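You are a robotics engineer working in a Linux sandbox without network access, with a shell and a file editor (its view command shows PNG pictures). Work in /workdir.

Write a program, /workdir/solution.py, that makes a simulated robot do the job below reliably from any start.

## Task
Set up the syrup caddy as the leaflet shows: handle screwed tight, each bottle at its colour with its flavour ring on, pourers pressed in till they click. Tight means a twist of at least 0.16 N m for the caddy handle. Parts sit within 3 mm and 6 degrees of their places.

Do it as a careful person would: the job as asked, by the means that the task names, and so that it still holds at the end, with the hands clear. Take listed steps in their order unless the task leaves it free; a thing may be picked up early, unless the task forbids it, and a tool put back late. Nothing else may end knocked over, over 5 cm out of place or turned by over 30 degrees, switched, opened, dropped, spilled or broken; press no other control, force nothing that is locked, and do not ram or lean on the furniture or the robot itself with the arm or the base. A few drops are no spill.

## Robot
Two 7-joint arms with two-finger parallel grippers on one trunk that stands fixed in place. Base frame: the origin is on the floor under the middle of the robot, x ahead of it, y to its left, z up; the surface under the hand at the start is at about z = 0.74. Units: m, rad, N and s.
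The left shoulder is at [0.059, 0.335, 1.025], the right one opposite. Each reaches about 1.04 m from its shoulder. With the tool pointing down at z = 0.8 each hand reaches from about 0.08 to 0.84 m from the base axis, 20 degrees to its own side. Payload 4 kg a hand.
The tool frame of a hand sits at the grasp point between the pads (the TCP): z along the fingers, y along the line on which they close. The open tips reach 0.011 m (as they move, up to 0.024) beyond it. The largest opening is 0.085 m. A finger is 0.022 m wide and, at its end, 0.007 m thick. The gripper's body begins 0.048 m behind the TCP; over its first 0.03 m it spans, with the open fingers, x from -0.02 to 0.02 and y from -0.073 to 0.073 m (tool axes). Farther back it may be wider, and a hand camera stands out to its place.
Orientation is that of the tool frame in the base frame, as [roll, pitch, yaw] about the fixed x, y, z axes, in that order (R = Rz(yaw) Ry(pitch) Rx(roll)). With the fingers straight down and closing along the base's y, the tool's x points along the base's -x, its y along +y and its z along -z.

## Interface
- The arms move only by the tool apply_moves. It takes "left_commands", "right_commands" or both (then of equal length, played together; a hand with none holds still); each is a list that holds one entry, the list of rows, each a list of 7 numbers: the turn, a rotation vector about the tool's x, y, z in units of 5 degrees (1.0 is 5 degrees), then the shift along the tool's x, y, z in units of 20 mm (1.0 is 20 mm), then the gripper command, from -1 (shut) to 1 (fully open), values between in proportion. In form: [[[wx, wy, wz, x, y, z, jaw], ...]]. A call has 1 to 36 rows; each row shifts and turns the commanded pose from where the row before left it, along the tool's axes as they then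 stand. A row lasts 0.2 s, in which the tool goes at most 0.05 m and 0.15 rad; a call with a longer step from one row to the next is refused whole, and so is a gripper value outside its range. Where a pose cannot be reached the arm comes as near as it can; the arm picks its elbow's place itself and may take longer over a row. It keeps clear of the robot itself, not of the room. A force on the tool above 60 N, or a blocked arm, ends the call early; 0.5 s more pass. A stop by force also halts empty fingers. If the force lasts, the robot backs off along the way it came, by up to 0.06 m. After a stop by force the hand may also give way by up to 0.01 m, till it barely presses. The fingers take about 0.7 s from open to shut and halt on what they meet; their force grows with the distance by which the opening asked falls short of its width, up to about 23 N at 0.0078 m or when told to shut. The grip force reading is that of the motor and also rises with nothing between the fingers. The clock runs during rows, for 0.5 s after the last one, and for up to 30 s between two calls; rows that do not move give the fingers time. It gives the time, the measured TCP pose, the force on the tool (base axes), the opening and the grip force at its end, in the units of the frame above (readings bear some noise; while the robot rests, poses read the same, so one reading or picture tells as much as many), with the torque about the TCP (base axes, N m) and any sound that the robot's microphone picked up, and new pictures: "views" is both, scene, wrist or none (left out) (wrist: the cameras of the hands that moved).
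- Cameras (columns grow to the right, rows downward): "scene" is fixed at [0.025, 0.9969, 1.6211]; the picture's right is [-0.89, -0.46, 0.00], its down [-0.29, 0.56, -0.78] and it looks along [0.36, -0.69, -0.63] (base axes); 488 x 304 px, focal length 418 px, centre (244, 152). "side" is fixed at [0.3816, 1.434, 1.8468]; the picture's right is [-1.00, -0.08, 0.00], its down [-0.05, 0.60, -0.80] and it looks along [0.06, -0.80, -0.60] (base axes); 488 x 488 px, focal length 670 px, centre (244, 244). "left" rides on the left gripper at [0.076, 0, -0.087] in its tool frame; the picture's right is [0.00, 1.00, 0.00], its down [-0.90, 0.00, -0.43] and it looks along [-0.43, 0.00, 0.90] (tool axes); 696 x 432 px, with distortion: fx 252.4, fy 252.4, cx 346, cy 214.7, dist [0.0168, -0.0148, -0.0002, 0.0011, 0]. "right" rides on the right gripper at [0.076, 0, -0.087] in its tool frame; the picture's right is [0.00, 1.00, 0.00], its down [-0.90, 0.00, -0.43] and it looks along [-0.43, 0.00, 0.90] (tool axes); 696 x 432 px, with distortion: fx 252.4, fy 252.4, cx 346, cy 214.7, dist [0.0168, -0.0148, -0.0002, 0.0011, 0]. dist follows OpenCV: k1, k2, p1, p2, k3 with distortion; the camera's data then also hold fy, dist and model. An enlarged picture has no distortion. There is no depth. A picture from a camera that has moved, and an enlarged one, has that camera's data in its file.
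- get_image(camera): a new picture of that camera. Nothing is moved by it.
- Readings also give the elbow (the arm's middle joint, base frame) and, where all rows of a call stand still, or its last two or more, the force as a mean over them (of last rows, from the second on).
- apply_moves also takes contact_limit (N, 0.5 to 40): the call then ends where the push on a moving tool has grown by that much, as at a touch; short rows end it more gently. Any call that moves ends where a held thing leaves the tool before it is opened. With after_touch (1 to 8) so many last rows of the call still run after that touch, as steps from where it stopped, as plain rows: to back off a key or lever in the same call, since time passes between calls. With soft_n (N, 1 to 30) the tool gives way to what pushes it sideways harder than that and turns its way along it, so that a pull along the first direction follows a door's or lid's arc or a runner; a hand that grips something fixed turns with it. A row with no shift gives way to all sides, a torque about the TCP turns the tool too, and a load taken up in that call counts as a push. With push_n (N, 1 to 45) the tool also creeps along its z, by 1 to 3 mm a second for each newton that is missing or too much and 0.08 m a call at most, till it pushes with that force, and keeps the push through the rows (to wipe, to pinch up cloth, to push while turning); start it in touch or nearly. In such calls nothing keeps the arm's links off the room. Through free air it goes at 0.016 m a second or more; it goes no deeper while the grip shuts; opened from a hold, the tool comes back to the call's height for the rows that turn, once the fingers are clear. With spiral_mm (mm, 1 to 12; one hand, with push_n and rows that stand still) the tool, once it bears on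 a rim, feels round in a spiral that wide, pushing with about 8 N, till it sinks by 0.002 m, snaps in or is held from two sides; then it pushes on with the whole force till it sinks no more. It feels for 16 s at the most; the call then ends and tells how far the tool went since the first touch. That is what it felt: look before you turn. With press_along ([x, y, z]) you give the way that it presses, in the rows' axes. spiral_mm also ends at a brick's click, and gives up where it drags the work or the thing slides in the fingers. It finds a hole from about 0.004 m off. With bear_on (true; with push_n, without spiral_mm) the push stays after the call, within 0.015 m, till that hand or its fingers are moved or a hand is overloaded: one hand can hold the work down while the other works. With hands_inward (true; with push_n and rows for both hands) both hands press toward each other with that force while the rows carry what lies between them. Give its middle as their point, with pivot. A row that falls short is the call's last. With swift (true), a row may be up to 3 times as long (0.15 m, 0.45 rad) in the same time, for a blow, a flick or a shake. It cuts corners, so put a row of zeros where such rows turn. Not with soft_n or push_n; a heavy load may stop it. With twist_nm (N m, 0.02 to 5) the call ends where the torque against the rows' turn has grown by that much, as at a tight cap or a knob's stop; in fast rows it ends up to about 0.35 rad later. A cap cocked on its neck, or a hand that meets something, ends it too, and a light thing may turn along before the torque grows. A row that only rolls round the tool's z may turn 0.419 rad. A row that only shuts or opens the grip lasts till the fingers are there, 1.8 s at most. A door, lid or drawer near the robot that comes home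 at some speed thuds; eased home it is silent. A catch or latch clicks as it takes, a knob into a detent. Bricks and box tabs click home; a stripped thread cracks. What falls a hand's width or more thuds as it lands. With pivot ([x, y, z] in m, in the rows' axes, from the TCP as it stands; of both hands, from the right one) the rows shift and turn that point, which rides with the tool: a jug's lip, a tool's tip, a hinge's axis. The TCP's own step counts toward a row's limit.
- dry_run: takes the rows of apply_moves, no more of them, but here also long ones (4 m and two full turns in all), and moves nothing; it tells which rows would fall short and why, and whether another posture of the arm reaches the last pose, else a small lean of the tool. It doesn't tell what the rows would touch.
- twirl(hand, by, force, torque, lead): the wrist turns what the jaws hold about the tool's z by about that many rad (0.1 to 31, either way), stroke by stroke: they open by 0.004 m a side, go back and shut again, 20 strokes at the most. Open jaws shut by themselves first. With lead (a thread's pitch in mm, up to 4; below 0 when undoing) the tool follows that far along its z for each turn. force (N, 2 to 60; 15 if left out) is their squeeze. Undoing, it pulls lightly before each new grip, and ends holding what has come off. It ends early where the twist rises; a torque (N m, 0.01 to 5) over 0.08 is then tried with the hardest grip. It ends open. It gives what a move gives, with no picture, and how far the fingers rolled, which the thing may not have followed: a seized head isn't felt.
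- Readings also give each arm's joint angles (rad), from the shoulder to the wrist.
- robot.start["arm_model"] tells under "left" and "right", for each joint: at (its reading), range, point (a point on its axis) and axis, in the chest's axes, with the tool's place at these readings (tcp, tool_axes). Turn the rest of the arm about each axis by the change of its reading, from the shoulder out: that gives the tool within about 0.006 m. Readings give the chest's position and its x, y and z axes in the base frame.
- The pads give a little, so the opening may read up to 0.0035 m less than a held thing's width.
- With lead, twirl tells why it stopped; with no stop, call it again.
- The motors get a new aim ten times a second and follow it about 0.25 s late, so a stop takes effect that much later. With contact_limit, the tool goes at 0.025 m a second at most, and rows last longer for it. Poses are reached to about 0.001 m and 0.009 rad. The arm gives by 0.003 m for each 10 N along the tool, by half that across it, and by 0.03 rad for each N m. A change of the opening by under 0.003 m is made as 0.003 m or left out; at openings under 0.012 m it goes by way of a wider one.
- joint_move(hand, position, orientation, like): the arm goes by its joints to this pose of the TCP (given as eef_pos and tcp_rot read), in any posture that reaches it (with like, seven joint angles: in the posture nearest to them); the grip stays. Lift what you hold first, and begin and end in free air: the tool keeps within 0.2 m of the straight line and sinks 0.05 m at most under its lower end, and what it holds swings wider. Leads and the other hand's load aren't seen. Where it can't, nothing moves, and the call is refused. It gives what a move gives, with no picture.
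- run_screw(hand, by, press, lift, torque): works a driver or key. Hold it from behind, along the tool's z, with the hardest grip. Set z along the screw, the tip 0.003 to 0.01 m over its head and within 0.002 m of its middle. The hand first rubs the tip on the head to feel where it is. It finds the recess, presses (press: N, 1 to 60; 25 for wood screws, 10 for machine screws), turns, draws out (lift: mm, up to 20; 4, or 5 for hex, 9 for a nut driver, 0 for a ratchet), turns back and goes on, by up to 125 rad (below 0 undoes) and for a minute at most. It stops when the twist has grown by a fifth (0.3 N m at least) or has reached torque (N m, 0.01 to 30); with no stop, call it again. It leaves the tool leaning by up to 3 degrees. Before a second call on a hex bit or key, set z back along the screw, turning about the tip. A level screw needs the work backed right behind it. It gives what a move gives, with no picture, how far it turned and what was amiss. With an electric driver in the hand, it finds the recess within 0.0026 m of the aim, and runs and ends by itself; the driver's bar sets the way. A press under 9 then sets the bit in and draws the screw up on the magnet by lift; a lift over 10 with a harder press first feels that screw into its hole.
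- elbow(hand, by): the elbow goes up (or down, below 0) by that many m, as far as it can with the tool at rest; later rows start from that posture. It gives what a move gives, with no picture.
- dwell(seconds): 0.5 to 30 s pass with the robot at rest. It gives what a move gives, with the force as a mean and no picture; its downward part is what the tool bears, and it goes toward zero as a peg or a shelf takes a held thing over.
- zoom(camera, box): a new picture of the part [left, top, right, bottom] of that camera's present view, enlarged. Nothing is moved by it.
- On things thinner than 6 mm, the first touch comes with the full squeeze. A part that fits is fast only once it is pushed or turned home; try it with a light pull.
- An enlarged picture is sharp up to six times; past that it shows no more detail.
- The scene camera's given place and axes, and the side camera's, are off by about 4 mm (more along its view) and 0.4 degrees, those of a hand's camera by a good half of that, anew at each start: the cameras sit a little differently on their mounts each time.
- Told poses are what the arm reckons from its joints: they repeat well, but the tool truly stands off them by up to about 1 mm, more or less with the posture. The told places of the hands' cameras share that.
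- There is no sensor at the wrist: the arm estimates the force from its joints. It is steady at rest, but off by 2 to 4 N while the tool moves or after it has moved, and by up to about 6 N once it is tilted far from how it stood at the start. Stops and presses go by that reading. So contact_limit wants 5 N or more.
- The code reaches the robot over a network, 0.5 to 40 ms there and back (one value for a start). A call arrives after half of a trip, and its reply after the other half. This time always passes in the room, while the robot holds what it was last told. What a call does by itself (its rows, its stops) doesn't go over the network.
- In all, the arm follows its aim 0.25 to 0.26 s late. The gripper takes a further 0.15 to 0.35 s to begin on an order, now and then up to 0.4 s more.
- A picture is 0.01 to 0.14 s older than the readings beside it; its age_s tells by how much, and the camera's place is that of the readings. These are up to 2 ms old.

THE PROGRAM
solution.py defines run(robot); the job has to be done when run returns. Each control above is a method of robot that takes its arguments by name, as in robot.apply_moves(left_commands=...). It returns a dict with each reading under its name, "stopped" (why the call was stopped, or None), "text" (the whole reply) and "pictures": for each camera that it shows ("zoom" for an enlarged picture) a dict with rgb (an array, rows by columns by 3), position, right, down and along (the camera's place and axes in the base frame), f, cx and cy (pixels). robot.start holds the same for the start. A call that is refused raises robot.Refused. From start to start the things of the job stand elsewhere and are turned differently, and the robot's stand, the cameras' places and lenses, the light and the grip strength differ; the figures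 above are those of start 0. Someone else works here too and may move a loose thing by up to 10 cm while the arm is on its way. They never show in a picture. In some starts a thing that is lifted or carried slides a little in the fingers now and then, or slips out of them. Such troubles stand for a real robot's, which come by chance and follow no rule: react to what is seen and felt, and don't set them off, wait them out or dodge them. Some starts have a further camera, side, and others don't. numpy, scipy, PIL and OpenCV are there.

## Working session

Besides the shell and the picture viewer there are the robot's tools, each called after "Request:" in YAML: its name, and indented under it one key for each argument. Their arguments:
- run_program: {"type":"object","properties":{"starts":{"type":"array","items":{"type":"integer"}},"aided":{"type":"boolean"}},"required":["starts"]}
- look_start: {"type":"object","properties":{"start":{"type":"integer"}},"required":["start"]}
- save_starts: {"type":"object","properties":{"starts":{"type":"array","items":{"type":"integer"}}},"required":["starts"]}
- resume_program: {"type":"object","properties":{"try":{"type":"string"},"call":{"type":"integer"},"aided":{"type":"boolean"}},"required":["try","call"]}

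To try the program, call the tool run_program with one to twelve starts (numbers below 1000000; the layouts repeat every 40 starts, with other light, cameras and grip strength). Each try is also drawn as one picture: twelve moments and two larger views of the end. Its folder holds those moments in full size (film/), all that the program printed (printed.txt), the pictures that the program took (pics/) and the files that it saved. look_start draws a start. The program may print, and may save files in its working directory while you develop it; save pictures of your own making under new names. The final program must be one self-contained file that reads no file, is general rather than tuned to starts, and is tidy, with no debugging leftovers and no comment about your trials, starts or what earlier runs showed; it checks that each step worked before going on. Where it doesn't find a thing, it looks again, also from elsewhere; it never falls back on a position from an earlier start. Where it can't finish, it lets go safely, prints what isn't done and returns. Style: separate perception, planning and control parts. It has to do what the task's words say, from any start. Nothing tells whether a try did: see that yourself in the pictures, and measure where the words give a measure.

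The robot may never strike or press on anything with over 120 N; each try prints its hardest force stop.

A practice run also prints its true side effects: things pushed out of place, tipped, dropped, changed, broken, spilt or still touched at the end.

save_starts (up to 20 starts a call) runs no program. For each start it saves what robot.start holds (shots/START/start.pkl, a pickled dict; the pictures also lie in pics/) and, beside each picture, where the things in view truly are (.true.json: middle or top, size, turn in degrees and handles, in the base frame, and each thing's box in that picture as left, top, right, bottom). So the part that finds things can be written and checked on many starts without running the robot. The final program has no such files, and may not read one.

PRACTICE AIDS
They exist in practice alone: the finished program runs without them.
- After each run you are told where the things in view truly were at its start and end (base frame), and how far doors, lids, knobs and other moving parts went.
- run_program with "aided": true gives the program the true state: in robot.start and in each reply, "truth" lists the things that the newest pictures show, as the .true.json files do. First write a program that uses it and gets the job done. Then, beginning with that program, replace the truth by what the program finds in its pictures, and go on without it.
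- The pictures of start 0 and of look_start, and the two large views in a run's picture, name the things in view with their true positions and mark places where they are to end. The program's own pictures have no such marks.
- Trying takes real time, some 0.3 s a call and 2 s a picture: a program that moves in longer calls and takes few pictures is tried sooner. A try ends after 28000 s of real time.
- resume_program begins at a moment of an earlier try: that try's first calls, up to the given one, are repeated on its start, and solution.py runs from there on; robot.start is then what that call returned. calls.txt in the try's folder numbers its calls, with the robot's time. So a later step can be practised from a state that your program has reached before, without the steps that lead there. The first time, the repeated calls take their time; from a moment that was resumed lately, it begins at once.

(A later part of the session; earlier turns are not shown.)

```bash
cd /workdir && cat src/20_view.py src/21_find.py
```

```text
# ======================================================================================
# Perception
# ======================================================================================

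TABLE_COLOUR = np.array([0.855, 0.69, 0.463])
FULL_SCALE = 220


def white_balance(rgb):
    """Channel gains that give the table top, which fills most of the picture, its own colour."""
    pixels = rgb[::3, ::3].reshape(-1, 3) / 255 + 0.01
    warm = pixels[(pixels[:, 0] > 1.3 * pixels[:, 2]) & (pixels[:, 0] < 1.5 * pixels[:, 1])]
    if len(warm) < 500:
        return np.ones(3)
    return TABLE_COLOUR / np.median(warm[warm[:, 1] > 0.75 * np.percentile(warm[:, 1], 80)], axis=0)


def tone_map(colour, tone):
    """For each pixel, from 0 to 1, how surely it has the named paint."""
    if tone == "label":
        return np.max([tone_map(colour, flavour) for flavour in FLAVOURS], axis=0)
    r, g, b = np.moveaxis(np.log(colour + 0.03), -1, 0)
    top = colour.max(-1)
    if tone == "cherry":
        return ramp(r - np.maximum(g, b) - 0.6 * np.maximum(g - b, 0), 0.4, 0.62)
    if tone == "mint":
        return ramp(g - np.maximum(r, b), 0.06, 0.25)
    if tone == "grape":
        return ramp(np.minimum(r, b) - g, 0.06, 0.24) * ramp(b - r, -0.35, -0.1)
    if tone == "lemon":
        return ramp(g - b - 1.5 * np.abs(r - g), 0.28, 0.55)
    if tone == "black":
        return ramp(top, 0.38, 0.26) * ramp(np.ptp(colour, axis=-1), 0.10, 0.05)
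    if tone == "wood":
        return ramp(colour[..., 1], 0.47, 0.38) * ramp(r - b, 0.1, 0.25) * ramp(r - g, 0.8, 0.6)
    if tone == "brown":
        return ramp(r - g, 0.33, 0.45) * ramp(g - b, 0.1, 0.25)
    return ramp(colour.min(-1), 0.5, 0.62) * ramp(r - b, 0.38, 0.25)


class View:
    """One picture as a pinhole view with balanced colours."""

    def __init__(self, picture, gain, mount=np.eye(4), hand=None):
        rgb, self.focal = picture["rgb"], picture["f"]
        self.centre = np.array([picture["cx"], picture["cy"]]) - 0.5
        if "dist" in picture:
            matrix = np.array([[self.focal, 0, self.centre[0]], [0, self.focal, self.centre[1]], [0, 0, 1]])
            rgb = cv2.undistort(rgb, matrix, np.array(picture["dist"]))
        self.colour = np.clip(rgb * (gain * FULL_SCALE / 255) + 0.5, 0, 255).astype(np.uint8)
        self.size = np.array(rgb.shape[1::-1])
        self.pose = frame(picture["position"], np.array([picture[k] for k in ("right", "down", "along")]).T) @ mount
        self.eye, self.hand = self.pose[:3, 3], hand
        self._tone, self._layers, self._free = None, {}, None

    def widened(self, tool, width, squeezed):
        """The view in which a soft part that the fingers squeeze has its own width again."""
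        view, across = copy.copy(self), np.outer(tool[:3, 1], tool[:3, 1])
        view.pose = frame(self.eye, (np.eye(3) + (squeezed / width - 1) * across) @ self.pose[:3, :3])
        view.hand = Solid.union(gripper_blocks(width)).at(tool)
        return view

    def project(self, points):
        local = (points - self.eye) @ self.pose[:3, :3]
        return self.centre + self.focal * local[..., :2] / np.maximum(local[..., 2:], 1e-3)

    def sees(self, points, border=3):
        pixels = self.project(points)
        return ((pixels > border) & (pixels < self.size - 1 - border)).all(-1)

    def sees_past_hand(self, points):
        """Like sees, for many points that all lie beyond the fingers."""
        if self._free is None:
            pixels = np.stack(np.meshgrid(*(np.arange(0, n + 8, 8) for n in self.size)), -1)
            rays = unit(np.dstack([(pixels - self.centre) / self.focal, np.ones(pixels.shape[:2])]))
            reach = self.hand.first_hits(self.eye, rays.reshape(-1, 3) @ self.pose[:3, :3].T)[0]
            self._free = cv2.erode(np.isinf(reach).reshape(pixels.shape[:2]).astype(np.uint8), np.ones((3, 3)))
        column, row = np.clip(self.project(points) / 8 + 0.5, 0, self.size // 8).astype(int).T
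        return self.sees(points) & (self._free[row, column] > 0)

    def scale(self, point):
        """Pixels per metre at a point."""
        return self.focal / max((point - self.eye) @ self.pose[:3, 2], 0.02)

    def sample(self, tone, blur, pixels):
        """Red, green, blue and tone at the pixels, after blurring by about so many pixels."""
        level = int(np.clip(round(np.log2(blur)), -1, 5))
        if tone != self._tone:
            tones = tone_map(cv2.GaussianBlur(self.colour, (0, 0), 0.7) * np.float32(1 / FULL_SCALE), tone)
            self._tone, self._layers = tone, {None: np.dstack([self.colour, (tones * FULL_SCALE).astype(np.uint8)])}
        if level not in self._layers:
            self._layers[level] = cv2.GaussianBlur(self._layers[None], (0, 0), 2.0**level)
        grid = np.ascontiguousarray(pixels.reshape(-1, pixels.shape[-2], 2), np.float32)
        values = cv2.remap(self._layers[level], grid, None, cv2.INTER_LINEAR, borderMode=cv2.BORDER_REPLICATE)
        return values.reshape(pixels.shape[:-1] + (4,)) * np.float32(1 / FULL_SCALE)


class Probes:
    """The visible outline points of a model in one view, and what should show at each."""

    def __init__(self, model, pose, view, around=None, stride=1):
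        points, ways, blocks, roles = (a[::stride] for a in model.outline(place(inverse(pose), view.eye)))
        self.model, self.view = model, view
        world = place(pose, points)
        across = np.cross(ways @ pose[:3, :3].T, unit(world - view.eye))
        length, across = np.where(roles == FILL, 1.0, np.linalg.norm(across, axis=1)), unit(across)
        own = model.solid.only(model.solid.paints != "glass").at(pose)
        reach, paints = Solid.union([own] + self._nearby(place(pose, model.middle), around)).first_hits(
            view.eye, unit(np.r_[world - 3e-4 * across, world + 3e-4 * across] - view.eye))
        reach, paints = reach.reshape(2, -1), paints.reshape(2, -1)
        seen = (reach.max(0) > np.linalg.norm(world - view.eye, axis=1) - 0.001) & view.sees(world)
        toned, glass = paints == model.tone, model.solid.paints[blocks] == "glass"
        seen &= toned.all(0) | (roles != FILL)
        sign = (toned[0] * 1.0 - toned[1]) * (roles == EDGE) * ~glass
        faint = glass | (paints[0] == paints[1])
        weight = length * np.where((sign != 0) | (roles != EDGE), 1.0, np.where(faint, 0.25, 0.6))
        self.points, self.ways, self.roles = points[seen], ways[seen], roles[seen]
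        self.sign, self.weight = sign[seen], weight[seen]

    def _nearby(self, middle, around):
        solids = [s for s in (around, self.view.hand) if s is not None]
        ray = unit(middle - self.view.eye)
        return [s.only((np.linalg.norm(np.cross(s.centres - middle, ray), axis=1) < s.bounds + self.model.radius)
                       & (s.paints != "room")) for s in solids]

    def normals(self, pose):
        """World points, their pixels and the outline's normals in the picture."""
        world = place(pose, self.points)
        pixels = self.view.project(world)
        way = unit(self.view.project(world + 1e-4 * self.ways @ pose[:3, :3].T) - pixels)
        return world, pixels, np.c_[way[:, 1], -way[:, 0]]

    def responses(self, pixels, normals, width, sharp=False):
        """From 0 to 1, how well the picture agrees with each probe at the given pixels."""
        before, on, after = (self.view.sample(self.model.tone, width / 2, pixels + k * width * normals)
                             for k in (-1, 0, 1))
        step = before - after
        contrast = np.sqrt((step[..., :3] ** 2).sum(-1))
        contrast = contrast / (contrast + (0.3 if sharp else 0.15))
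        toned = self.sign * step[..., 3]
        if sharp:
            toned = contrast * ramp(toned, -0.3, 0.15)
        ridge = np.maximum((on - (before + after) / 2)[..., :3].mean(-1), 0)
        edge = np.where(self.sign != 0, toned, contrast)
        return np.choose(self.roles, [edge, ridge / (ridge + 0.08), on[..., 3] * (not sharp)])

    def crisp_edges(self, pixels, normals, reach):
        """From 0 to 1, whether a crisp edge runs the right way at each whole pixel across each probe."""
        across, along = np.arange(-reach - 3, reach + 4)[:, None, None, None], np.array([-1.5, 0.0, 1.5])[:, None, None]
        grid = pixels + across * normals + along * np.c_[normals[:, 1], -normals[:, 0]]
        patch = np.sqrt(self.view.sample(self.model.tone, 1, grid)[..., :3])
        step = np.linalg.norm((patch[2:] - patch[:-2]).mean(1), axis=-1)
        skew = np.linalg.norm(patch[3:-3, 2] - patch[3:-3, 0], axis=-1) / 1.5
        peak = step[2:-2] - np.minimum(step[:-4], step[4:])
        return ramp(peak, 0.008, 0.025) * ramp(skew / (step[2:-2] + 1e-6), 0.45, 0.2)

    def tally(self, pose, play):
        """Edges found and expected, paint found and expected; the view may be off by the play in m."""
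        world, pixels, normals = self.normals(pose)
        scale, fill = self.view.scale(world.mean(0)), self.roles == FILL
        slack, shifts = int(max(1, round(0.0004 * scale))), lattice(play * scale, max(1.0, play * scale / 3))[:, :2]
        steps = np.round(shifts @ normals.T).astype(int)
        reach = slack + np.abs(steps).max()
        crisp = cv2.dilate(self.crisp_edges(pixels, normals, reach), np.ones((2 * slack + 1, 1)))
        weight, painted = self.weight * ~fill, fill | (self.sign != 0)
        found = np.take_along_axis(crisp, steps + reach, 0) @ weight
        inside = pixels + shifts[found.argmax()] - (self.sign * max(1.5, 0.001 * scale))[:, None] * normals
        return found.max(), weight.sum(), self.view.sample(self.model.tone, 1, inside)[:, 3] @ painted, painted.sum()


def agreement(model, pose, views, around=None):
    """From 0 to 1: the share of a model's edges that the pictures show, if they also show its paint."""
    totals = np.array([0.0, 4.0, 4.0, 10.0])
    for view in views:
        probes = Probes(model, pose, view, around)
        if len(probes.points):
            totals += probes.tally(pose, 0.001 * (len(views) > 1))
    return totals[0] / totals[1] * ramp(totals[2] / totals[3], 0.0, 0.3)


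def facing(views, model, pose):
    """The views that show a good part of a thing."""
    return [view for view in views if view.sees(place(pose, model.skin)).mean() > 0.35]


def scan(model, pose, views, width, offsets=np.zeros((1, 3)), around=None, stride=1):
    """The match, from 0 to 1, of a model at a pose shifted by each of the offsets."""
    total, count = np.zeros(len(offsets)), 1e-9
    for view in views:
        probes = Probes(model, pose, view, around, stride)
        if len(probes.points):
            world, _, normals = probes.normals(pose)
            pixels = view.project(world + offsets[:, None])
            span = max(1.3, width * view.scale(world.mean(0)))
            total += probes.responses(pixels, normals, span) @ probes.weight
            count += probes.weight.sum()
    return total / (count + 8.0 / stride)


def refine(model, pose, views, widths, spreads, around=None, prior=None):
    """Fit a pose to the pictures' edges, searching within ever smaller widths.

    The six spreads (m, rad; along the base axes, or a 6 x 6 covariance) say how far the pose
    may be from the prior one.  Each view may be a little off as a whole.
    """
    prior = pose if prior is None else prior
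    stiffness = np.linalg.inv(spreads if np.ndim(spreads) == 2 else np.diag(np.square(spreads)))
    slack = np.zeros((len(views), 2))
    for width in widths:
        all_probes = [Probes(model, pose, view, around) for view in views]
        for _ in range(2):
            pivot = place(pose, model.middle)
            away = np.r_[pivot - place(prior, model.middle), turn_vector(pose[:3, :3] @ prior[:3, :3].T)]
            rows = [_edge_rows(p, pose, pivot, width, shift) for p, shift in zip(all_probes, slack)]
            step, slack = _solve_edges(rows, views, pivot, stiffness, away, slack)
            spin = turn(step[3:])
            pose = frame(pivot + step[:3] - spin @ pivot, spin) @ pose
    return pose


def _edge_rows(probes, pose, pivot, width, shift):
    """For each probe: how its pixel follows the pose, how far off the edge is, and its trust."""
    view = probes.view
    if len(probes.points) < 5:
        return np.zeros((0, 8)), np.zeros(0), np.zeros(0), 1.0
    world, pixels, normals = probes.normals(pose)
    reach = max(2.0, width * view.scale(pivot))
    steps = np.linspace(-reach, reach, 15)
    line = pixels + shift + steps[:, None, None] * normals
    response = probes.responses(line, normals, max(1.2, reach / 3.5), sharp=True)
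    best = np.clip((response * (1 - 0.35 * (steps / reach)[:, None] ** 2)).argmax(0), 1, 13)
    low, peak, high = (response[best + k, np.arange(len(best))] for k in (-1, 0, 1))
    fraction = np.clip((high - low) / np.maximum(2 * (2 * peak - low - high), 1e-6), -0.7, 0.7)
    miss = steps[best] + fraction * (steps[1] - steps[0])
    moves = np.stack([((view.project(world + 1e-4 * axis) - pixels) * normals).sum(1) / 1e-4 for axis in np.eye(3)], 1)
    trust = probes.weight * ramp(peak, 0.06, 0.4) * (peak + 0.02 > np.maximum(low, high))
    return np.c_[moves, np.cross(world - pivot, moves), normals], miss, trust, max(0.7, reach / 4)


def _solve_edges(rows, views, pivot, stiffness, away, slack):
    """A robust least-squares step for the pose and for each view's own shift."""
    size = 6 + slack.size
    base, pull, blocks = np.zeros((size, size)), np.zeros(size), []
    base[:6, :6], pull[:6] = stiffness, -stiffness @ away
    for i, (view, (jacobian, miss, trust, noise)) in enumerate(zip(views, rows)):
        own = slice(6 + 2 * i, 8 + 2 * i)
        give = (0.002 * view.focal if len(views) > 1 else 0.01) ** -2
        base[own, own], pull[own] = give * np.eye(2), -give * slack[i]
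        wide = np.zeros((len(miss), size))
        wide[:, :6], wide[:, own] = jacobian[:, :6], jacobian[:, 6:]
        blocks.append(np.c_[wide / noise, miss / noise, trust])
    table = np.concatenate(blocks)
    jacobian, miss, trust, step = table[:, :-2], table[:, -2], table[:, -1], np.zeros(size)
    for softness in (3.0, 1.5, 1.0, 1.0):
        weight = 0.25 * trust / (1 + ((miss - jacobian @ step) / softness) ** 2) ** 2
        step = np.linalg.solve(base + (jacobian.T * weight) @ jacobian, pull + (jacobian.T * weight) @ miss)
    return step[:6], slack + step[6:].reshape(-1, 2)


PART_KINDS = ("handle", "bottle", "ring", "pourer")
FREE = (0.01, 0.01, 0.01, 0.3, 0.3, 0.3)
RESTING = (0.01, 0.01, 0.003, 0.15, 0.15, 0.3)
FLAT = (0.02, 0.02, 0.0005, 0.002, 0.002, 0.1)
PINCH = 0.013 * Z
SWINGS = np.r_[-48:-12:4, -12:12:2, 12:49:4]


def camera_mount(view, tool):
    """How the camera truly sits relative to its told place, from a view of the open pads."""
    edges = np.r_[PAD_EDGES, np.multiply(PAD_EDGES, (1, -1, 1))] @ tool[:3, :3].T
    starts, ends, dark_sides = (edges[:, i, None] for i in range(3))
    points = tool[:3, 3] + starts + np.linspace(0, 1, 12)[:, None] * (ends - starts)
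    along, darker = (unit(view.project(points + 1e-4 * unit(way)) - view.project(points)).reshape(-1, 2)
                     for way in (ends - starts, dark_sides))
    normals, best = unit(darker - along * (darker * along).sum(1, keepdims=True)), np.zeros(3)
    for reach, step, width in ((0.012, 0.001, 4), (0.0016, 0.0004, 2), (0.0005, 0.0001, 1)):
        offsets = best + lattice(reach, step, spread(reach, step))
        pixels = view.project(points.reshape(-1, 3) + offsets[:, None])
        light, dark = (view.sample("black", width / 2, pixels + k * width * normals)[..., :3].mean(-1) for k in (-1, 1))
        best = offsets[np.tanh(1.25 * np.log((light + 0.05) / (dark + 0.05))).mean(1).argmax()]
    return frame(-best @ view.pose[:3, :3])


def judged(model, pose, views, around=None):
    """A thing with its match; a part, which must rest on something, loses by floating or sinking in."""
    match = agreement(model, pose, facing(views, model, pose), around)
    if model.kind in PART_KINDS:
        clearance = around.distances(place(pose, np.r_[model.skin, [model.middle]])).min()
        match *= 1 - 0.3 * ramp(clearance, 0.003, 0.01) - 0.5 * ramp(-clearance, 0.004, 0.012)
    return Thing(model, pose, match)


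def promising(model, guesses, views, offsets, width, around=None):
    """Each guessed pose at its best offset, with a rough match."""
    for pose in guesses:
        matches = scan(model, pose, views, width, offsets, around, stride=3)
        yield Thing(model, shifted(pose, offsets[matches.argmax()]), matches.max())


def best_of(things):
    return max(things, key=lambda thing: thing.match)


def find_fixture(model, views, centre, reach, step, heading=0.0):
    """A large thing that stands on the table within reach of a centre, turned about to a heading."""
    guesses = [frame((*centre[:2], TABLE_Z), about(Z, heading + yaw)) for yaw in rad(np.arange(-24, 25, 6))]
    rough = best_of(promising(model, guesses, views, lattice(reach, step), 0.7 * step))
    return judged(model, refine(model, rough.pose, views, np.geomspace(step, 0.002, 4), FLAT), views)


def hot_spots(views, tone, size, points, count):
    """The points, well apart, at which the views agree that they show a small patch of the tone."""
    values = np.full((len(views), len(points)), np.nan)
    for row, view in zip(values, views):
        inside = np.flatnonzero(view.sees_past_hand(points))
        if len(inside):
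            pixels = np.resize(view.project(points[inside]), (len(inside) // 1000 + 1, 1000, 2))
            blur = size * view.scale(points[inside].mean(0))
            tones = view.sample(tone, blur, pixels)[..., 3] - view.sample(tone, 4 * blur, pixels)[..., 3]
            row[inside] = np.sqrt(np.maximum(tones.ravel()[:len(inside)], 0))
    score = (np.nansum(values, 0) / (np.isfinite(values).sum(0) + 1)) ** 2
    spots = []
    while len(spots) < count and score.max() > 0.05:
        spots.append(points[score.argmax()])
        score[np.linalg.norm(points[:, :2] - spots[-1][:2], axis=1) < 3.8 * size] = 0
    return spots


def resting_poses(model, spot):
    """The ways in which a part whose middle is near a spot may have come to rest; upright ones first."""
    tilts = {"ring": {0: 1, 25: 6, 90: 4}, "pourer": {0: 1, 68: 8, 90: 12, 112: 12},
             "bottle": {0: 1, 90: 12}, "handle": {0: 1, 86: 24}}[model.kind]
    for tilt, count in tilts.items():
        for k in range(count):
            axes = about(Z, 2 * np.pi * k / count) @ about(Y, rad(tilt))
            above = -((model.skin - model.middle) @ axes[2]).min()
            levels = [TABLE_Z + above] + [TABLE_Z + BOARD_TOP + above] * (tilt == 0)
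            for level in levels if spot[2] < levels[-1] + 0.025 else levels[:1] + [spot[2]]:
                yield frame(np.r_[spot[:2], level] - axes @ model.middle, axes)


def find_at(model, views, spot, around, reach=0.016):
    """The best pose for a part whose coloured middle is near a spot."""
    views = [view for view in views if view.sees_past_hand(spot[None])[0]]
    views = sorted(views, key=lambda v: -v.scale(spot) * (0.4 + v.sees(spot, 0.03 * v.scale(spot))))[:4]
    if not views:
        return Thing(model, frame(spot))
    width = 0.003 if model.kind == "pourer" else 0.004
    rough = list(promising(model, resting_poses(model, spot), views[:3], lattice(reach, width), width))
    rough = [best_of(rough[:2])] + sorted(rough[2:], key=lambda thing: -thing.match)[:2]

    def settled(pose):
        pose = refine(model, pose, views, np.geomspace(1.2 * width, 0.001, 3), RESTING, around)
        return judged(model, pose, views, around)

    best = best_of(settled(thing.pose) for thing in rough)
    if model.kind == "bottle":
        best = best_of([best, settled(best.pose @ frame((0, 0, 0.0942), about(X, np.pi)))])
    return best


def find_parts(model, views, points, around, wanted=1):
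    """The best matches for a kind of part among the points, best first."""
    size = 0.006 if model.kind == "pourer" else 0.009
    found = [find_at(model, views, spot, around) for spot in hot_spots(views, model.tone, size, points, wanted + 4)]
    distinct = []
    for thing in sorted(found, key=lambda t: -t.match):
        if all(np.linalg.norm(thing.middle - other.middle) > 0.022 for other in distinct):
            distinct.append(thing)
    return distinct


def with_spout(body, views, around):
    """A pourer's full pose, from that of its round body."""
    turns = [body.pose @ frame(axes=about(Z, angle)) for angle in rad(np.arange(0, 360, 12))]
    pose = max(turns, key=lambda pose: scan(POURER, pose, views, 0.0012, around=around)[0])
    pose = refine(POURER, pose, views, (0.002, 0.001, 0.0007), FREE, around)
    return judged(POURER, pose, views, around)


def followed(thing, views, around):
    """A thing fitted anew near the pose that it is believed to have."""
    views = facing(views, thing.model, thing.pose)
    if not views:
        return Thing(thing.model, thing.pose)
    offsets = lattice(0.006, 0.002)
    matches = scan(thing.model, thing.pose, views, 0.002, offsets, around, stride=2)
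    start = shifted(thing.pose, offsets[(matches - 4 * np.linalg.norm(offsets, axis=1)).argmax()])
    if thing.model.kind not in PART_KINDS:
        spreads = FLAT
    else:
        spreads = RESTING if len(views) > 1 else (0.005, 0.005, 0.0003, 0.01, 0.01, 0.15)
    pose = refine(thing.model, start, views, (0.002, 0.001, 0.0006), spreads, around, thing.pose)
    return judged(thing.model, pose, views, around)


def refound(thing, views, around):
    """A part fitted anew near its believed place, however it has come to rest there."""
    return best_of([followed(thing, views, around), find_at(thing.model, views, thing.middle, around, 0.024)])


def levelled(thing, views, around):
    """A part that stands nearly straight on the table or a board, made to stand exactly so."""
    levels = TABLE_Z + np.array([0.0, BOARD_TOP])
    level = levels[np.abs(levels - thing.pose[2, 3]).argmin()]
    if tilt_of(thing.pose) > rad(5) or abs(level - thing.pose[2, 3]) > 0.004:
        return thing
    axes = swing_to(thing.pose[:3, 2], Z) @ thing.pose[:3, :3]
    pose = frame(np.r_[thing.middle[:2], level], axes)
    return Thing(thing.model, refine(thing.model, pose, views, (0.0015, 0.0007), FLAT, around), thing.match)


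def fit_held(model, in_hand, tool, view, around):
    """Where a held part lies in the tool's frame, and its match.

    It is taken to have slid down or swung in the fingers only where that fits clearly better.
    """
    down, slides = tool[:3, :3] @ (-tool[2, :3] * (1, 0, 1)), np.arange(0, 0.0201, 0.001)

    def fitted(pose, slide, swing):
        own = np.diag([0.0008, 0.0005, 0.0008, 0.005, swing, 0.005]) ** 2
        own[3:, 3:] += 0.03**2 * np.outer(in_hand[:3, 2], in_hand[:3, 2])
        lever = np.kron(np.eye(2), tool[:3, :3])
        lever[:3, 3:] = np.cross(np.eye(3), place(pose, model.middle) - place(tool, PINCH)).T @ tool[:3, :3]
        spreads = lever @ own @ lever.T
        spreads[:3, :3] += slide**2 * np.outer(down, down)
        pose = refine(model, pose, [view], (0.002, 0.001, 0.0005), spreads, around)
        match = agreement(model, pose, [view], around)
        return (match + scan(model, pose, [view], 0.0007, around=around)[0]) / 2, Thing(model, pose, match)

    def slipped(angle):
        pose = tool @ frame(PINCH, about(Y, angle)) @ frame(-PINCH) @ in_hand
        doubts = 3 * slides + 0.1 * abs(angle)
        merits = scan(model, pose, [view], 0.001, np.outer(slides, down), around) - doubts
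        return merits.max(), doubts[merits.argmax()], shifted(pose, slides[merits.argmax()] * down)

    merit, best = fitted(tool @ in_hand, 0.001, 0.012)
    to_beat = merit + 0.03
    for _, doubt, pose in sorted(map(slipped, rad(SWINGS)), key=lambda slip: -slip[0])[:3]:
        merit, other = fitted(pose, 0.002, 0.04)
        if merit - doubt > to_beat:
            to_beat, best = merit - doubt, other
    return inverse(tool) @ best.pose, best.match


def label_order(caddy, views):
    """The flavours of the caddy's cups, read from the labels in front of them."""
    shares = np.zeros((4, 4))
    for cup, y in enumerate(CUP_PLACES):
        points = place(caddy.pose, lattice((0.004, 0.018), 0.004) + (-0.0375, y, 0.0187))
        for view in views:
            if view.sees_past_hand(points).all():
                shares[cup] += [view.sample(f, 1, view.project(points))[..., 3].mean() for f in FLAVOURS]
    order = max(itertools.permutations(range(4)), key=lambda order: np.sqrt(shares[range(4), order]).sum())
    return [FLAVOURS[i] for i in order]
```

```bash
cd /workdir && cat src/22_scene.py src/30_arm.py src/31_space.py
```

```text
PARTS = {"handle": HANDLE,
         **{f"{flavour} ring": RINGS[flavour] for flavour in FLAVOURS},
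         **{f"{flavour} bottle": BOTTLES[flavour] for flavour in FLAVOURS},
         **{f"pourer {number}": POURER for number in (1, 2, 3, 4)}}
FIXTURES = {"bottle board": (BOTTLE_BOARD, (0.03, 0.28, 0.0)),
            "pourer board": (POURER_BOARD, (0.04, -0.27, 0.0)),
            "leaflet": (LEAFLET, (0.2, 0.0, 0.0))}
PAINT_HEIGHTS = {"handle": (0.154, 0.015), "ring": (0.01, 0.022, 0.034),
                 "bottle": (0.022, 0.04, 0.06), "pourer": (0.013, 0.024, 0.035)}
MOUTHS = {"handle": (STUD_TOP, STUD_TOP - CUP_FLOOR), "bottle": (CUP_RIM, CUP_RIM - CUP_FLOOR),
          "ring": (CUP_FLOOR + BOTTLE_TOP, BOTTLE_TOP - RING_SEAT), "pourer": (CUP_FLOOR + BOTTLE_TOP, STEM)}
COMFORT = {"board": 0.003, "leaflet": 0.015}


@dataclass
class Socket:
    """Where a part is to sit, how deep it goes in (nothing on the bare table), and whether its turn counts."""

    pose: np.ndarray
    depth: float = 0.0
    keyed: bool = False


class Scene:
    """What is known of the table: the things by name, one that is only suspected, and the room about them."""

    def __init__(self):
        self.things, self.suspect, self.flavours, self.origin = {}, None, list(FLAVOURS), None
        self.room = [box((0.15, 1.3), (-1.0, 1.2), (0.6, TABLE_Z), "room")]

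    def furnish(self, caddy):
        """Add the wall at the table's right end and the shelf over its back, with a margin."""
        self.things["caddy"], self.origin = caddy, caddy.pose[:3, 3]
        x, y, _ = self.origin
        self.room += [box((-0.5, 1.3), (y - 1.0, y - 0.66), (0.6, 2.0), "room"),
                      box((x + 0.08, x + 0.6), (-1.0, 1.2), (1.34, 1.42), "room"),
                      box((x + 0.43, x + 0.6), (-1.0, 1.2), (0.6, 2.0), "room")]

    def obstacles(self, *without):
        """Solids, each with the gap that a hand should like to keep from it."""
        return [(solid, 0.003) for solid in self.room] + [
            (thing.solid, COMFORT.get(thing.model.kind, 0.01))
            for name, thing in self.things.items() if name not in without]

    def around(self, *without):
        return Solid.union([solid for solid, _ in self.obstacles(*without)])

    def is_another(self, name, thing):
        """Whether a thing that was taken for the named part is known under another name."""
        return any(other != name and known.model.kind == thing.model.kind
                   and np.linalg.norm(known.middle - thing.middle) < 0.02 for other, known in self.things.items())

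    def on_caddy(self, name):
        x, y, z = place(inverse(self.things["caddy"].pose), self.things[name].pose[:3, 3])
        return name in PARTS and abs(x) < 0.03 and abs(y) < 0.126 and z > 0.012

    def update(self, name, thing):
        """Take in a new sight of a thing; what stands on the caddy goes along with it."""
        if name == "caddy":
            motion = thing.pose @ inverse(self.things[name].pose)
            for rider in [self.things[other] for other in self.things if self.on_caddy(other)]:
                rider.pose = motion @ rider.pose
        self.things[name] = thing

    def search_points(self, name, centre, reach):
        """The places at which a part's paint might show, apart from those that other things explain."""
        model = PARTS[name]
        points = lattice(reach, 0.005, PAINT_HEIGHTS[model.kind]) + (*centre[:2], TABLE_Z)
        points = points[(points[:, 0] > self.origin[0] - 0.34) & (points[:, 0] < self.origin[0] + 0.4)]
        for other, thing in self.things.items():
            alike = thing.solid.only(np.isin(thing.model.solid.paints, ("white", "label", model.tone)))
            if other != name and len(alike.paints):
                points = points[alike.distances(points).min(0) > 0.01]
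        return points

    def socket(self, kind, flavour=None):
        """The place of the handle, or of one flavour's bottle, ring or pourer."""
        y = CUP_PLACES[self.flavours.index(flavour)] if flavour else 0.0
        mouth, depth = MOUTHS[kind]
        return Socket(self.things["caddy"].pose @ frame((0.0, y, mouth - depth)), depth, keyed=kind == "pourer")


# ======================================================================================
# Planning
# ======================================================================================

class Arm:
    """Kinematics of one arm, built from the robot's own description of it."""

    def __init__(self, model, chest):
        self.limits = np.array(model["range"])
        self.at = np.array(model["at"])
        self.points = place(chest, np.array(model["point"]))
        self.axes = unit(np.array(model["axis"])) @ chest[:3, :3].T
        self.tool = chest @ frame(model["tcp"], np.array(model["tool_axes"]).T)
        tool, points, axes = (part[0] for part in self.forward(np.zeros((1, 7))))
        self.signs = np.sign(axes[:, 1] + axes[:, 2])
        self.shoulder = np.r_[points[0, :2], points[1, 2]]
        self.lengths = np.diff([points[1, 2], points[3, 2], points[5, 2], tool[2, 3]])
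        self.stretched_axes = tool[:3, :3]

    def forward(self, joints):
        """Tool poses, joint points and joint axes for a batch of postures."""
        moved = np.broadcast_to(np.eye(4), (len(joints), 4, 4))
        points, axes = [], []
        for point, axis, angle in zip(self.points, self.axes, (joints - self.at).T):
            points.append(place(moved, point))
            axes.append(moved[:, :3, :3] @ axis)
            spin = about(axis, angle)
            moved = moved @ frame(point - spin @ point, spin)
        return moved @ self.tool, np.stack(points, 1), np.stack(axes, 1)

    def follow(self, joints, poses, steps=3):
        """The postures nearest to the given ones that reach the poses, and the miss in m."""
        for _ in range(steps):
            tool, points, axes = self.forward(joints)
            twist = turn_vector(poses[:, :3, :3] @ np.swapaxes(tool[:, :3, :3], 1, 2))
            error = np.c_[poses[:, :3, 3] - tool[:, :3, 3], twist]
            jacobian = np.concatenate([np.cross(axes, tool[:, None, :3, 3] - points), axes], 2)
            normal = np.swapaxes(jacobian, 1, 2) @ jacobian + 1e-4 * np.eye(6)
            joints = joints + np.clip(jacobian @ np.linalg.solve(normal, error[..., None]), -0.4, 0.4)[..., 0]
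        return joints, np.linalg.norm(poses[:, :3, 3] - self.forward(joints)[0][:, :3, 3], axis=1)

    def solve(self, poses, swivel, flipped):
        """Postures with the elbow swung out of its highest place and the wrist either way."""
        upper, lower, hand = self.lengths
        line = poses[:, :3, 3] - hand * poses[:, :3, 2] - self.shoulder
        span = np.clip(np.linalg.norm(line, axis=1, keepdims=True), 0.2, upper + lower - 1e-3)
        line = unit(line)
        up = unit(Z - line * line[:, 2:])
        along = (upper**2 - lower**2 + span**2) / (2 * span)
        out = np.cos(swivel)[:, None] * up + np.sin(swivel)[:, None] * np.cross(line, up)
        elbow = along * line + np.sqrt(upper**2 - along**2) * out
        angles, axes = [], np.eye(3)
        for link in (unit(elbow), unit(span * line - elbow), poses[:, :3, 2]):
            local = (link[:, None] @ axes)[:, 0]
            angles += [heading_of(local), np.arccos(np.clip(local[:, 2], -1, 1))]
            axes = axes @ about(Z, angles[-2]) @ about(Y, angles[-1])
        rest = np.swapaxes(axes, 1, 2) @ poses[:, :3, :3] @ self.stretched_axes.T
        joints = np.stack(angles + [heading_of(rest[:, :, 0])], 1)
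        back = np.abs(joints[:, 0]) > rad(115)
        joints[back] = joints[back] * [1, -1, 1, 1, 1, 1, 1] + [np.pi, 0, np.pi, 0, 0, 0, 0]
        joints[flipped] = joints[flipped] * [1, 1, 1, 1, 1, -1, 1] + [0, 0, 0, 0, np.pi, 0, np.pi]
        return self.follow(wrapped(joints * self.signs), poses)

    def room(self, joints):
        """How far the postures stay from the nearest joint limit."""
        return np.minimum(joints - self.limits[:, 0], self.limits[:, 1] - joints).min(-1)

    def links(self, joints):
        """Balls that cover the upper arm and the forearm."""
        points = self.forward(joints)[1]
        steps = np.linspace(0, 1, 8)[:, None]
        centres = [points[:, i, None] + steps * (points[:, i + 2, None] - points[:, i, None]) for i in (1, 3)]
        return balls_at(np.concatenate(centres, 1)[:, 2:], 0.062)

    def solid(self, joints):
        """The whole arm as an obstacle to the other one."""
        tool, points, _ = (part[0] for part in self.forward(joints[None]))
        line = [self.shoulder - 0.3 * Z, points[1], points[3], points[5], tool[:3, 3]]
        return Solid.union([rod(a, b, 0.07, "room") for a, b in zip(line, line[1:])])


FREE_AIR = 0.02
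STRETCH = (0.30, 0.728)


def balls_at(points, radius=0.0):
    points = np.asarray(points, float)
    return np.concatenate([points, np.full(points.shape[:-1] + (1,), radius)], -1)


def carried(poses, balls):
    """The balls of a shape at each of the tool's poses."""
    radii = np.broadcast_to(balls[:, 3:], (len(poses), len(balls), 1))
    return np.concatenate([place(poses, balls[:, :3]), radii], -1)


@functools.lru_cache
def empty_hand(opening, closing=0.0):
    """Balls that cover the hand, its camera and wrist, and what the tips gain in closing by so much."""
    gripper = Solid.union(gripper_blocks(opening))
    pads = gripper.at(frame((tip_depth(opening - closing) - tip_depth(opening)) * Z))
    bulk = Solid.union([cone(-0.14, -0.078, 0.0425, "hand"),
                        box((-0.058, -0.03), (-0.02, 0.02), (-0.117, -0.08), "hand"),
                        box((0.03, 0.1), (-0.022, 0.022), (-0.12, -0.08), "hand"),
                        box((0.03, 0.088), (-0.045, 0.045), (-0.175, -0.142), "hand")])
    return np.r_[balls_at(gripper.only(gripper.paints == "black").surface(0.008)),
                 balls_at(pads.only(pads.styles == "full").surface(0.012)),
                 balls_at(gripper.only(gripper.paints == "hand").surface(0.016), 0.001),
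                 balls_at(bulk.surface(0.022), 0.005),
                 balls_at(np.arange(-0.14, -0.33, -0.03)[:, None] * Z, 0.054)]


def laden_hand(width, model, in_hand):
    return np.r_[empty_hand(width), balls_at(place(in_hand, model.hull))]


class Space:
    """Where one arm may go among obstacles, each given with the gap that it likes to be kept."""

    def __init__(self, arm, obstacles):
        self.arm = arm
        self.solids, self.comfort = [o[0] for o in obstacles], np.array([o[1] for o in obstacles])

    def gaps(self, balls, cap=FREE_AIR + 0.005):
        return np.stack([solid.least_gaps(balls, cap) for solid in self.solids], -1)

    def crowding(self, gaps):
        """A cost for passing near things, endless for touching them."""
        return np.where(gaps.min(-1) < 0.0004, np.inf, 2 * (ramp(gaps / self.comfort, 1, 0) ** 2).sum(-1))

    def within_reach(self, poses):
        wrists = poses[:, :3, 3] - self.arm.lengths[2] * poses[:, :3, 2]
        spans = np.linalg.norm(wrists - self.arm.shoulder, axis=1)
        return (spans > STRETCH[0]) & (spans < STRETCH[1])

    def strain(self, joints, miss):
        """A cost for postures near joint limits, singular ones and obstacles."""
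        room, gaps = self.arm.room(joints), self.gaps(self.arm.links(joints), 0.04).min(1)
        cost = (ramp(room, 0.5, 0.1) ** 2 + ramp(np.abs(joints[:, 5]), 0.5, 0.15) ** 2 + ramp(gaps, 0.04, 0.01) ** 2
                + 0.5 * ramp(np.abs(joints[:, 4]), 1.3, 2.6))
        return np.where((miss < 0.001) & (room > 0.1) & (gaps > 0.01), cost, np.inf)

    def postures(self, poses, near):
        """For each pose, the easiest posture and its cost."""
        swivels = np.tile(rad([0, -15, 15, -30, 30, -50, 50]), 2)
        every, flipped = np.tile(swivels, len(poses)), np.tile(np.arange(14) > 6, len(poses))
        joints, miss = self.arm.solve(np.repeat(poses, 14, 0), every, flipped)
        cost = (self.strain(joints, miss) + 0.8 * every**2 + 0.12 * np.abs(joints - near).max(1)).reshape(-1, 14)
        return joints.reshape(-1, 14, 7)[np.arange(len(poses)), cost.argmin(1)], cost.min(1)

    def appraise(self, poses, rise, shape, near):
        """Costs of working at the poses, and the postures at the given rise above them."""
        costs, joints = np.full(len(poses), np.inf), np.zeros((len(poses), 7))
        above = shifted(poses, rise * Z)
        left = np.flatnonzero(self.within_reach(poses) & self.within_reach(above))
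        if len(left):
            gaps = [self.gaps(carried(shifted(poses[left], h * Z), shape), self.comfort.max())
                    for h in np.linspace(0, rise, 3 if rise else 1)]
            costs[left] = self.crowding(np.min(gaps, 0))
            left = np.flatnonzero(np.isfinite(costs))
        if len(left):
            joints[left], strain = self.postures(above[left], near)
            lower = self.strain(*self.arm.follow(joints[left], poses[left]))
            costs[left] += np.maximum(strain, lower)
        return costs, joints

    def corridor(self, pose, joints, shape):
        """The best straight way from a pose into free air: its end's pose and posture, or None."""
        start = self.gaps(carried(pose[None], shape))[0]
        if start.min() >= FREE_AIR:
            return pose, joints
        ways = np.array([Z] + [about(Z, bearing) @ about(Y, slope) @ Z for slope in rad([25, 50, 80])
                               for bearing in rad(np.arange(0, 360, 45))])
        costs, best = 0.3 * (1 - ways[:, 2]), (np.inf, None)
        for length in (0.008, 0.016, 0.028, 0.04, 0.055, 0.07, 0.09, 0.11, 0.13, 0.15, 0.18):
            left = np.flatnonzero(costs + 3 * length < best[0])
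            if not len(left):
                break
            poses = shifted(pose, length * ways[left])
            gaps = self.gaps(carried(poses, shape))
            costs[left] += 0.5 * self.crowding(np.where(gaps >= start - 0.0002, np.maximum(gaps, 0.001), gaps))
            ends, miss = self.arm.follow(np.tile(joints, (len(left), 1)), poses, 5)
            costs[left[(miss > 0.001) | (self.arm.room(ends) < 0.06) | ~self.within_reach(poses)]] = np.inf
            totals = np.where(gaps.min(1) >= FREE_AIR, costs[left] + 3 * length, np.inf)
            if totals.min() < best[0]:
                best = totals.min(), (poses[totals.argmin()], ends[totals.argmin()])
        return best[1]

    def _passable(self, start, end, shape, upright, margin, extra):
        steps = np.linspace(0, 1, 3 + int(np.abs(end - start).max() / 0.04))[:, None]
        joints = start + steps * (end - start)
        tools = self.arm.forward(joints)[0]
        path = tools[:, :3, 3]
        stray = np.linalg.norm(path - path[0] - steps * (path[-1] - path[0]), axis=1).max()
        if stray > 0.16 or path[:, 2].min() < min(path[0, 2], path[-1, 2]) - 0.04:
            return False
        if upright is not None:
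            tilts = tilt_of(tools @ upright)
            if tilts.max() > max(tilts[0], tilts[-1]) + rad(25):
                return False
        away = np.minimum(*(np.linalg.norm(path - path[i], axis=1) for i in (0, -1)))
        needed = margin + extra * ramp(away, 0.02, 0.1)
        return ((self.gaps(self.arm.links(joints), 0.04).min(1) > 0.005).all()
                and (self.gaps(carried(tools, shape), 0.04).min(1) > needed).all())

    def _detours(self, joints):
        """Postures near one, with the tool higher up or nearer to the shoulder."""
        tool = self.arm.forward(joints[None])[0][0]
        inward = unit((self.arm.shoulder - tool[:3, 3]) * (1, 1, 0))
        moves = np.array([up * Z + back * way for up, back, way in (
            (0.04, 0.0, X), (0.09, 0.0, X), (0.05, 0.04, inward), (0.12, 0.08, inward), (0.2, 0.1, inward),
            (0.02, 0.1, -X), (0.06, 0.2, -X), (0.02, 0.18, inward), (0.15, 0.2, inward))])
        moved, miss = self.arm.follow(np.tile(joints, (len(moves), 1)), shifted(tool, moves), 6)
        return list(moved[(miss < 0.002) & (self.arm.room(moved) > 0.1)])

    def route(self, start, goal, shape, home, upright=None):
        """Postures to pass through by straight joint moves, the goal last, or None."""
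        middle = (start + goal) / 2
        nodes = [start, goal, middle, home, np.r_[home[:6], start[6]], np.r_[home[:6], goal[6]]]
        nodes = np.array(nodes + [posture for base in (start, goal, middle, home) for posture in self._detours(base)])
        room = self.gaps(carried(self.arm.forward(nodes)[0], shape), 0.04).min(1)
        margin = min(0.014, room[:2].min() - 0.003)
        for extra in (0.012, 0.0):
            useful = (room > margin + extra) | (np.arange(len(nodes)) < 2)
            path = shortest_path(nodes[useful], lambda a, b: self._passable(a, b, shape, upright, margin, extra))
            if path is not None:
                return path
        return None


def shortest_path(nodes, passable):
    """The nodes that lead from the first to the second; links are only tested when they are wanted."""
    steps = np.abs(nodes[:, None] - nodes)
    lengths, checked = steps.max(-1) + 0.1 * steps.sum(-1) + 0.4, set()
    while True:
        distances, before = dijkstra(lengths, indices=0, return_predecessors=True)
        if np.isinf(distances[1]):
            return None
        path = [1]
        while path[0] != 0:
            path.insert(0, before[path[0]])
        for link in zip(path, path[1:]):
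            if link not in checked and not passable(*nodes[list(link)]):
                lengths[link] = lengths[link[::-1]] = np.inf
                break
            checked.add(link)
        else:
            return nodes[path[1:]]
```

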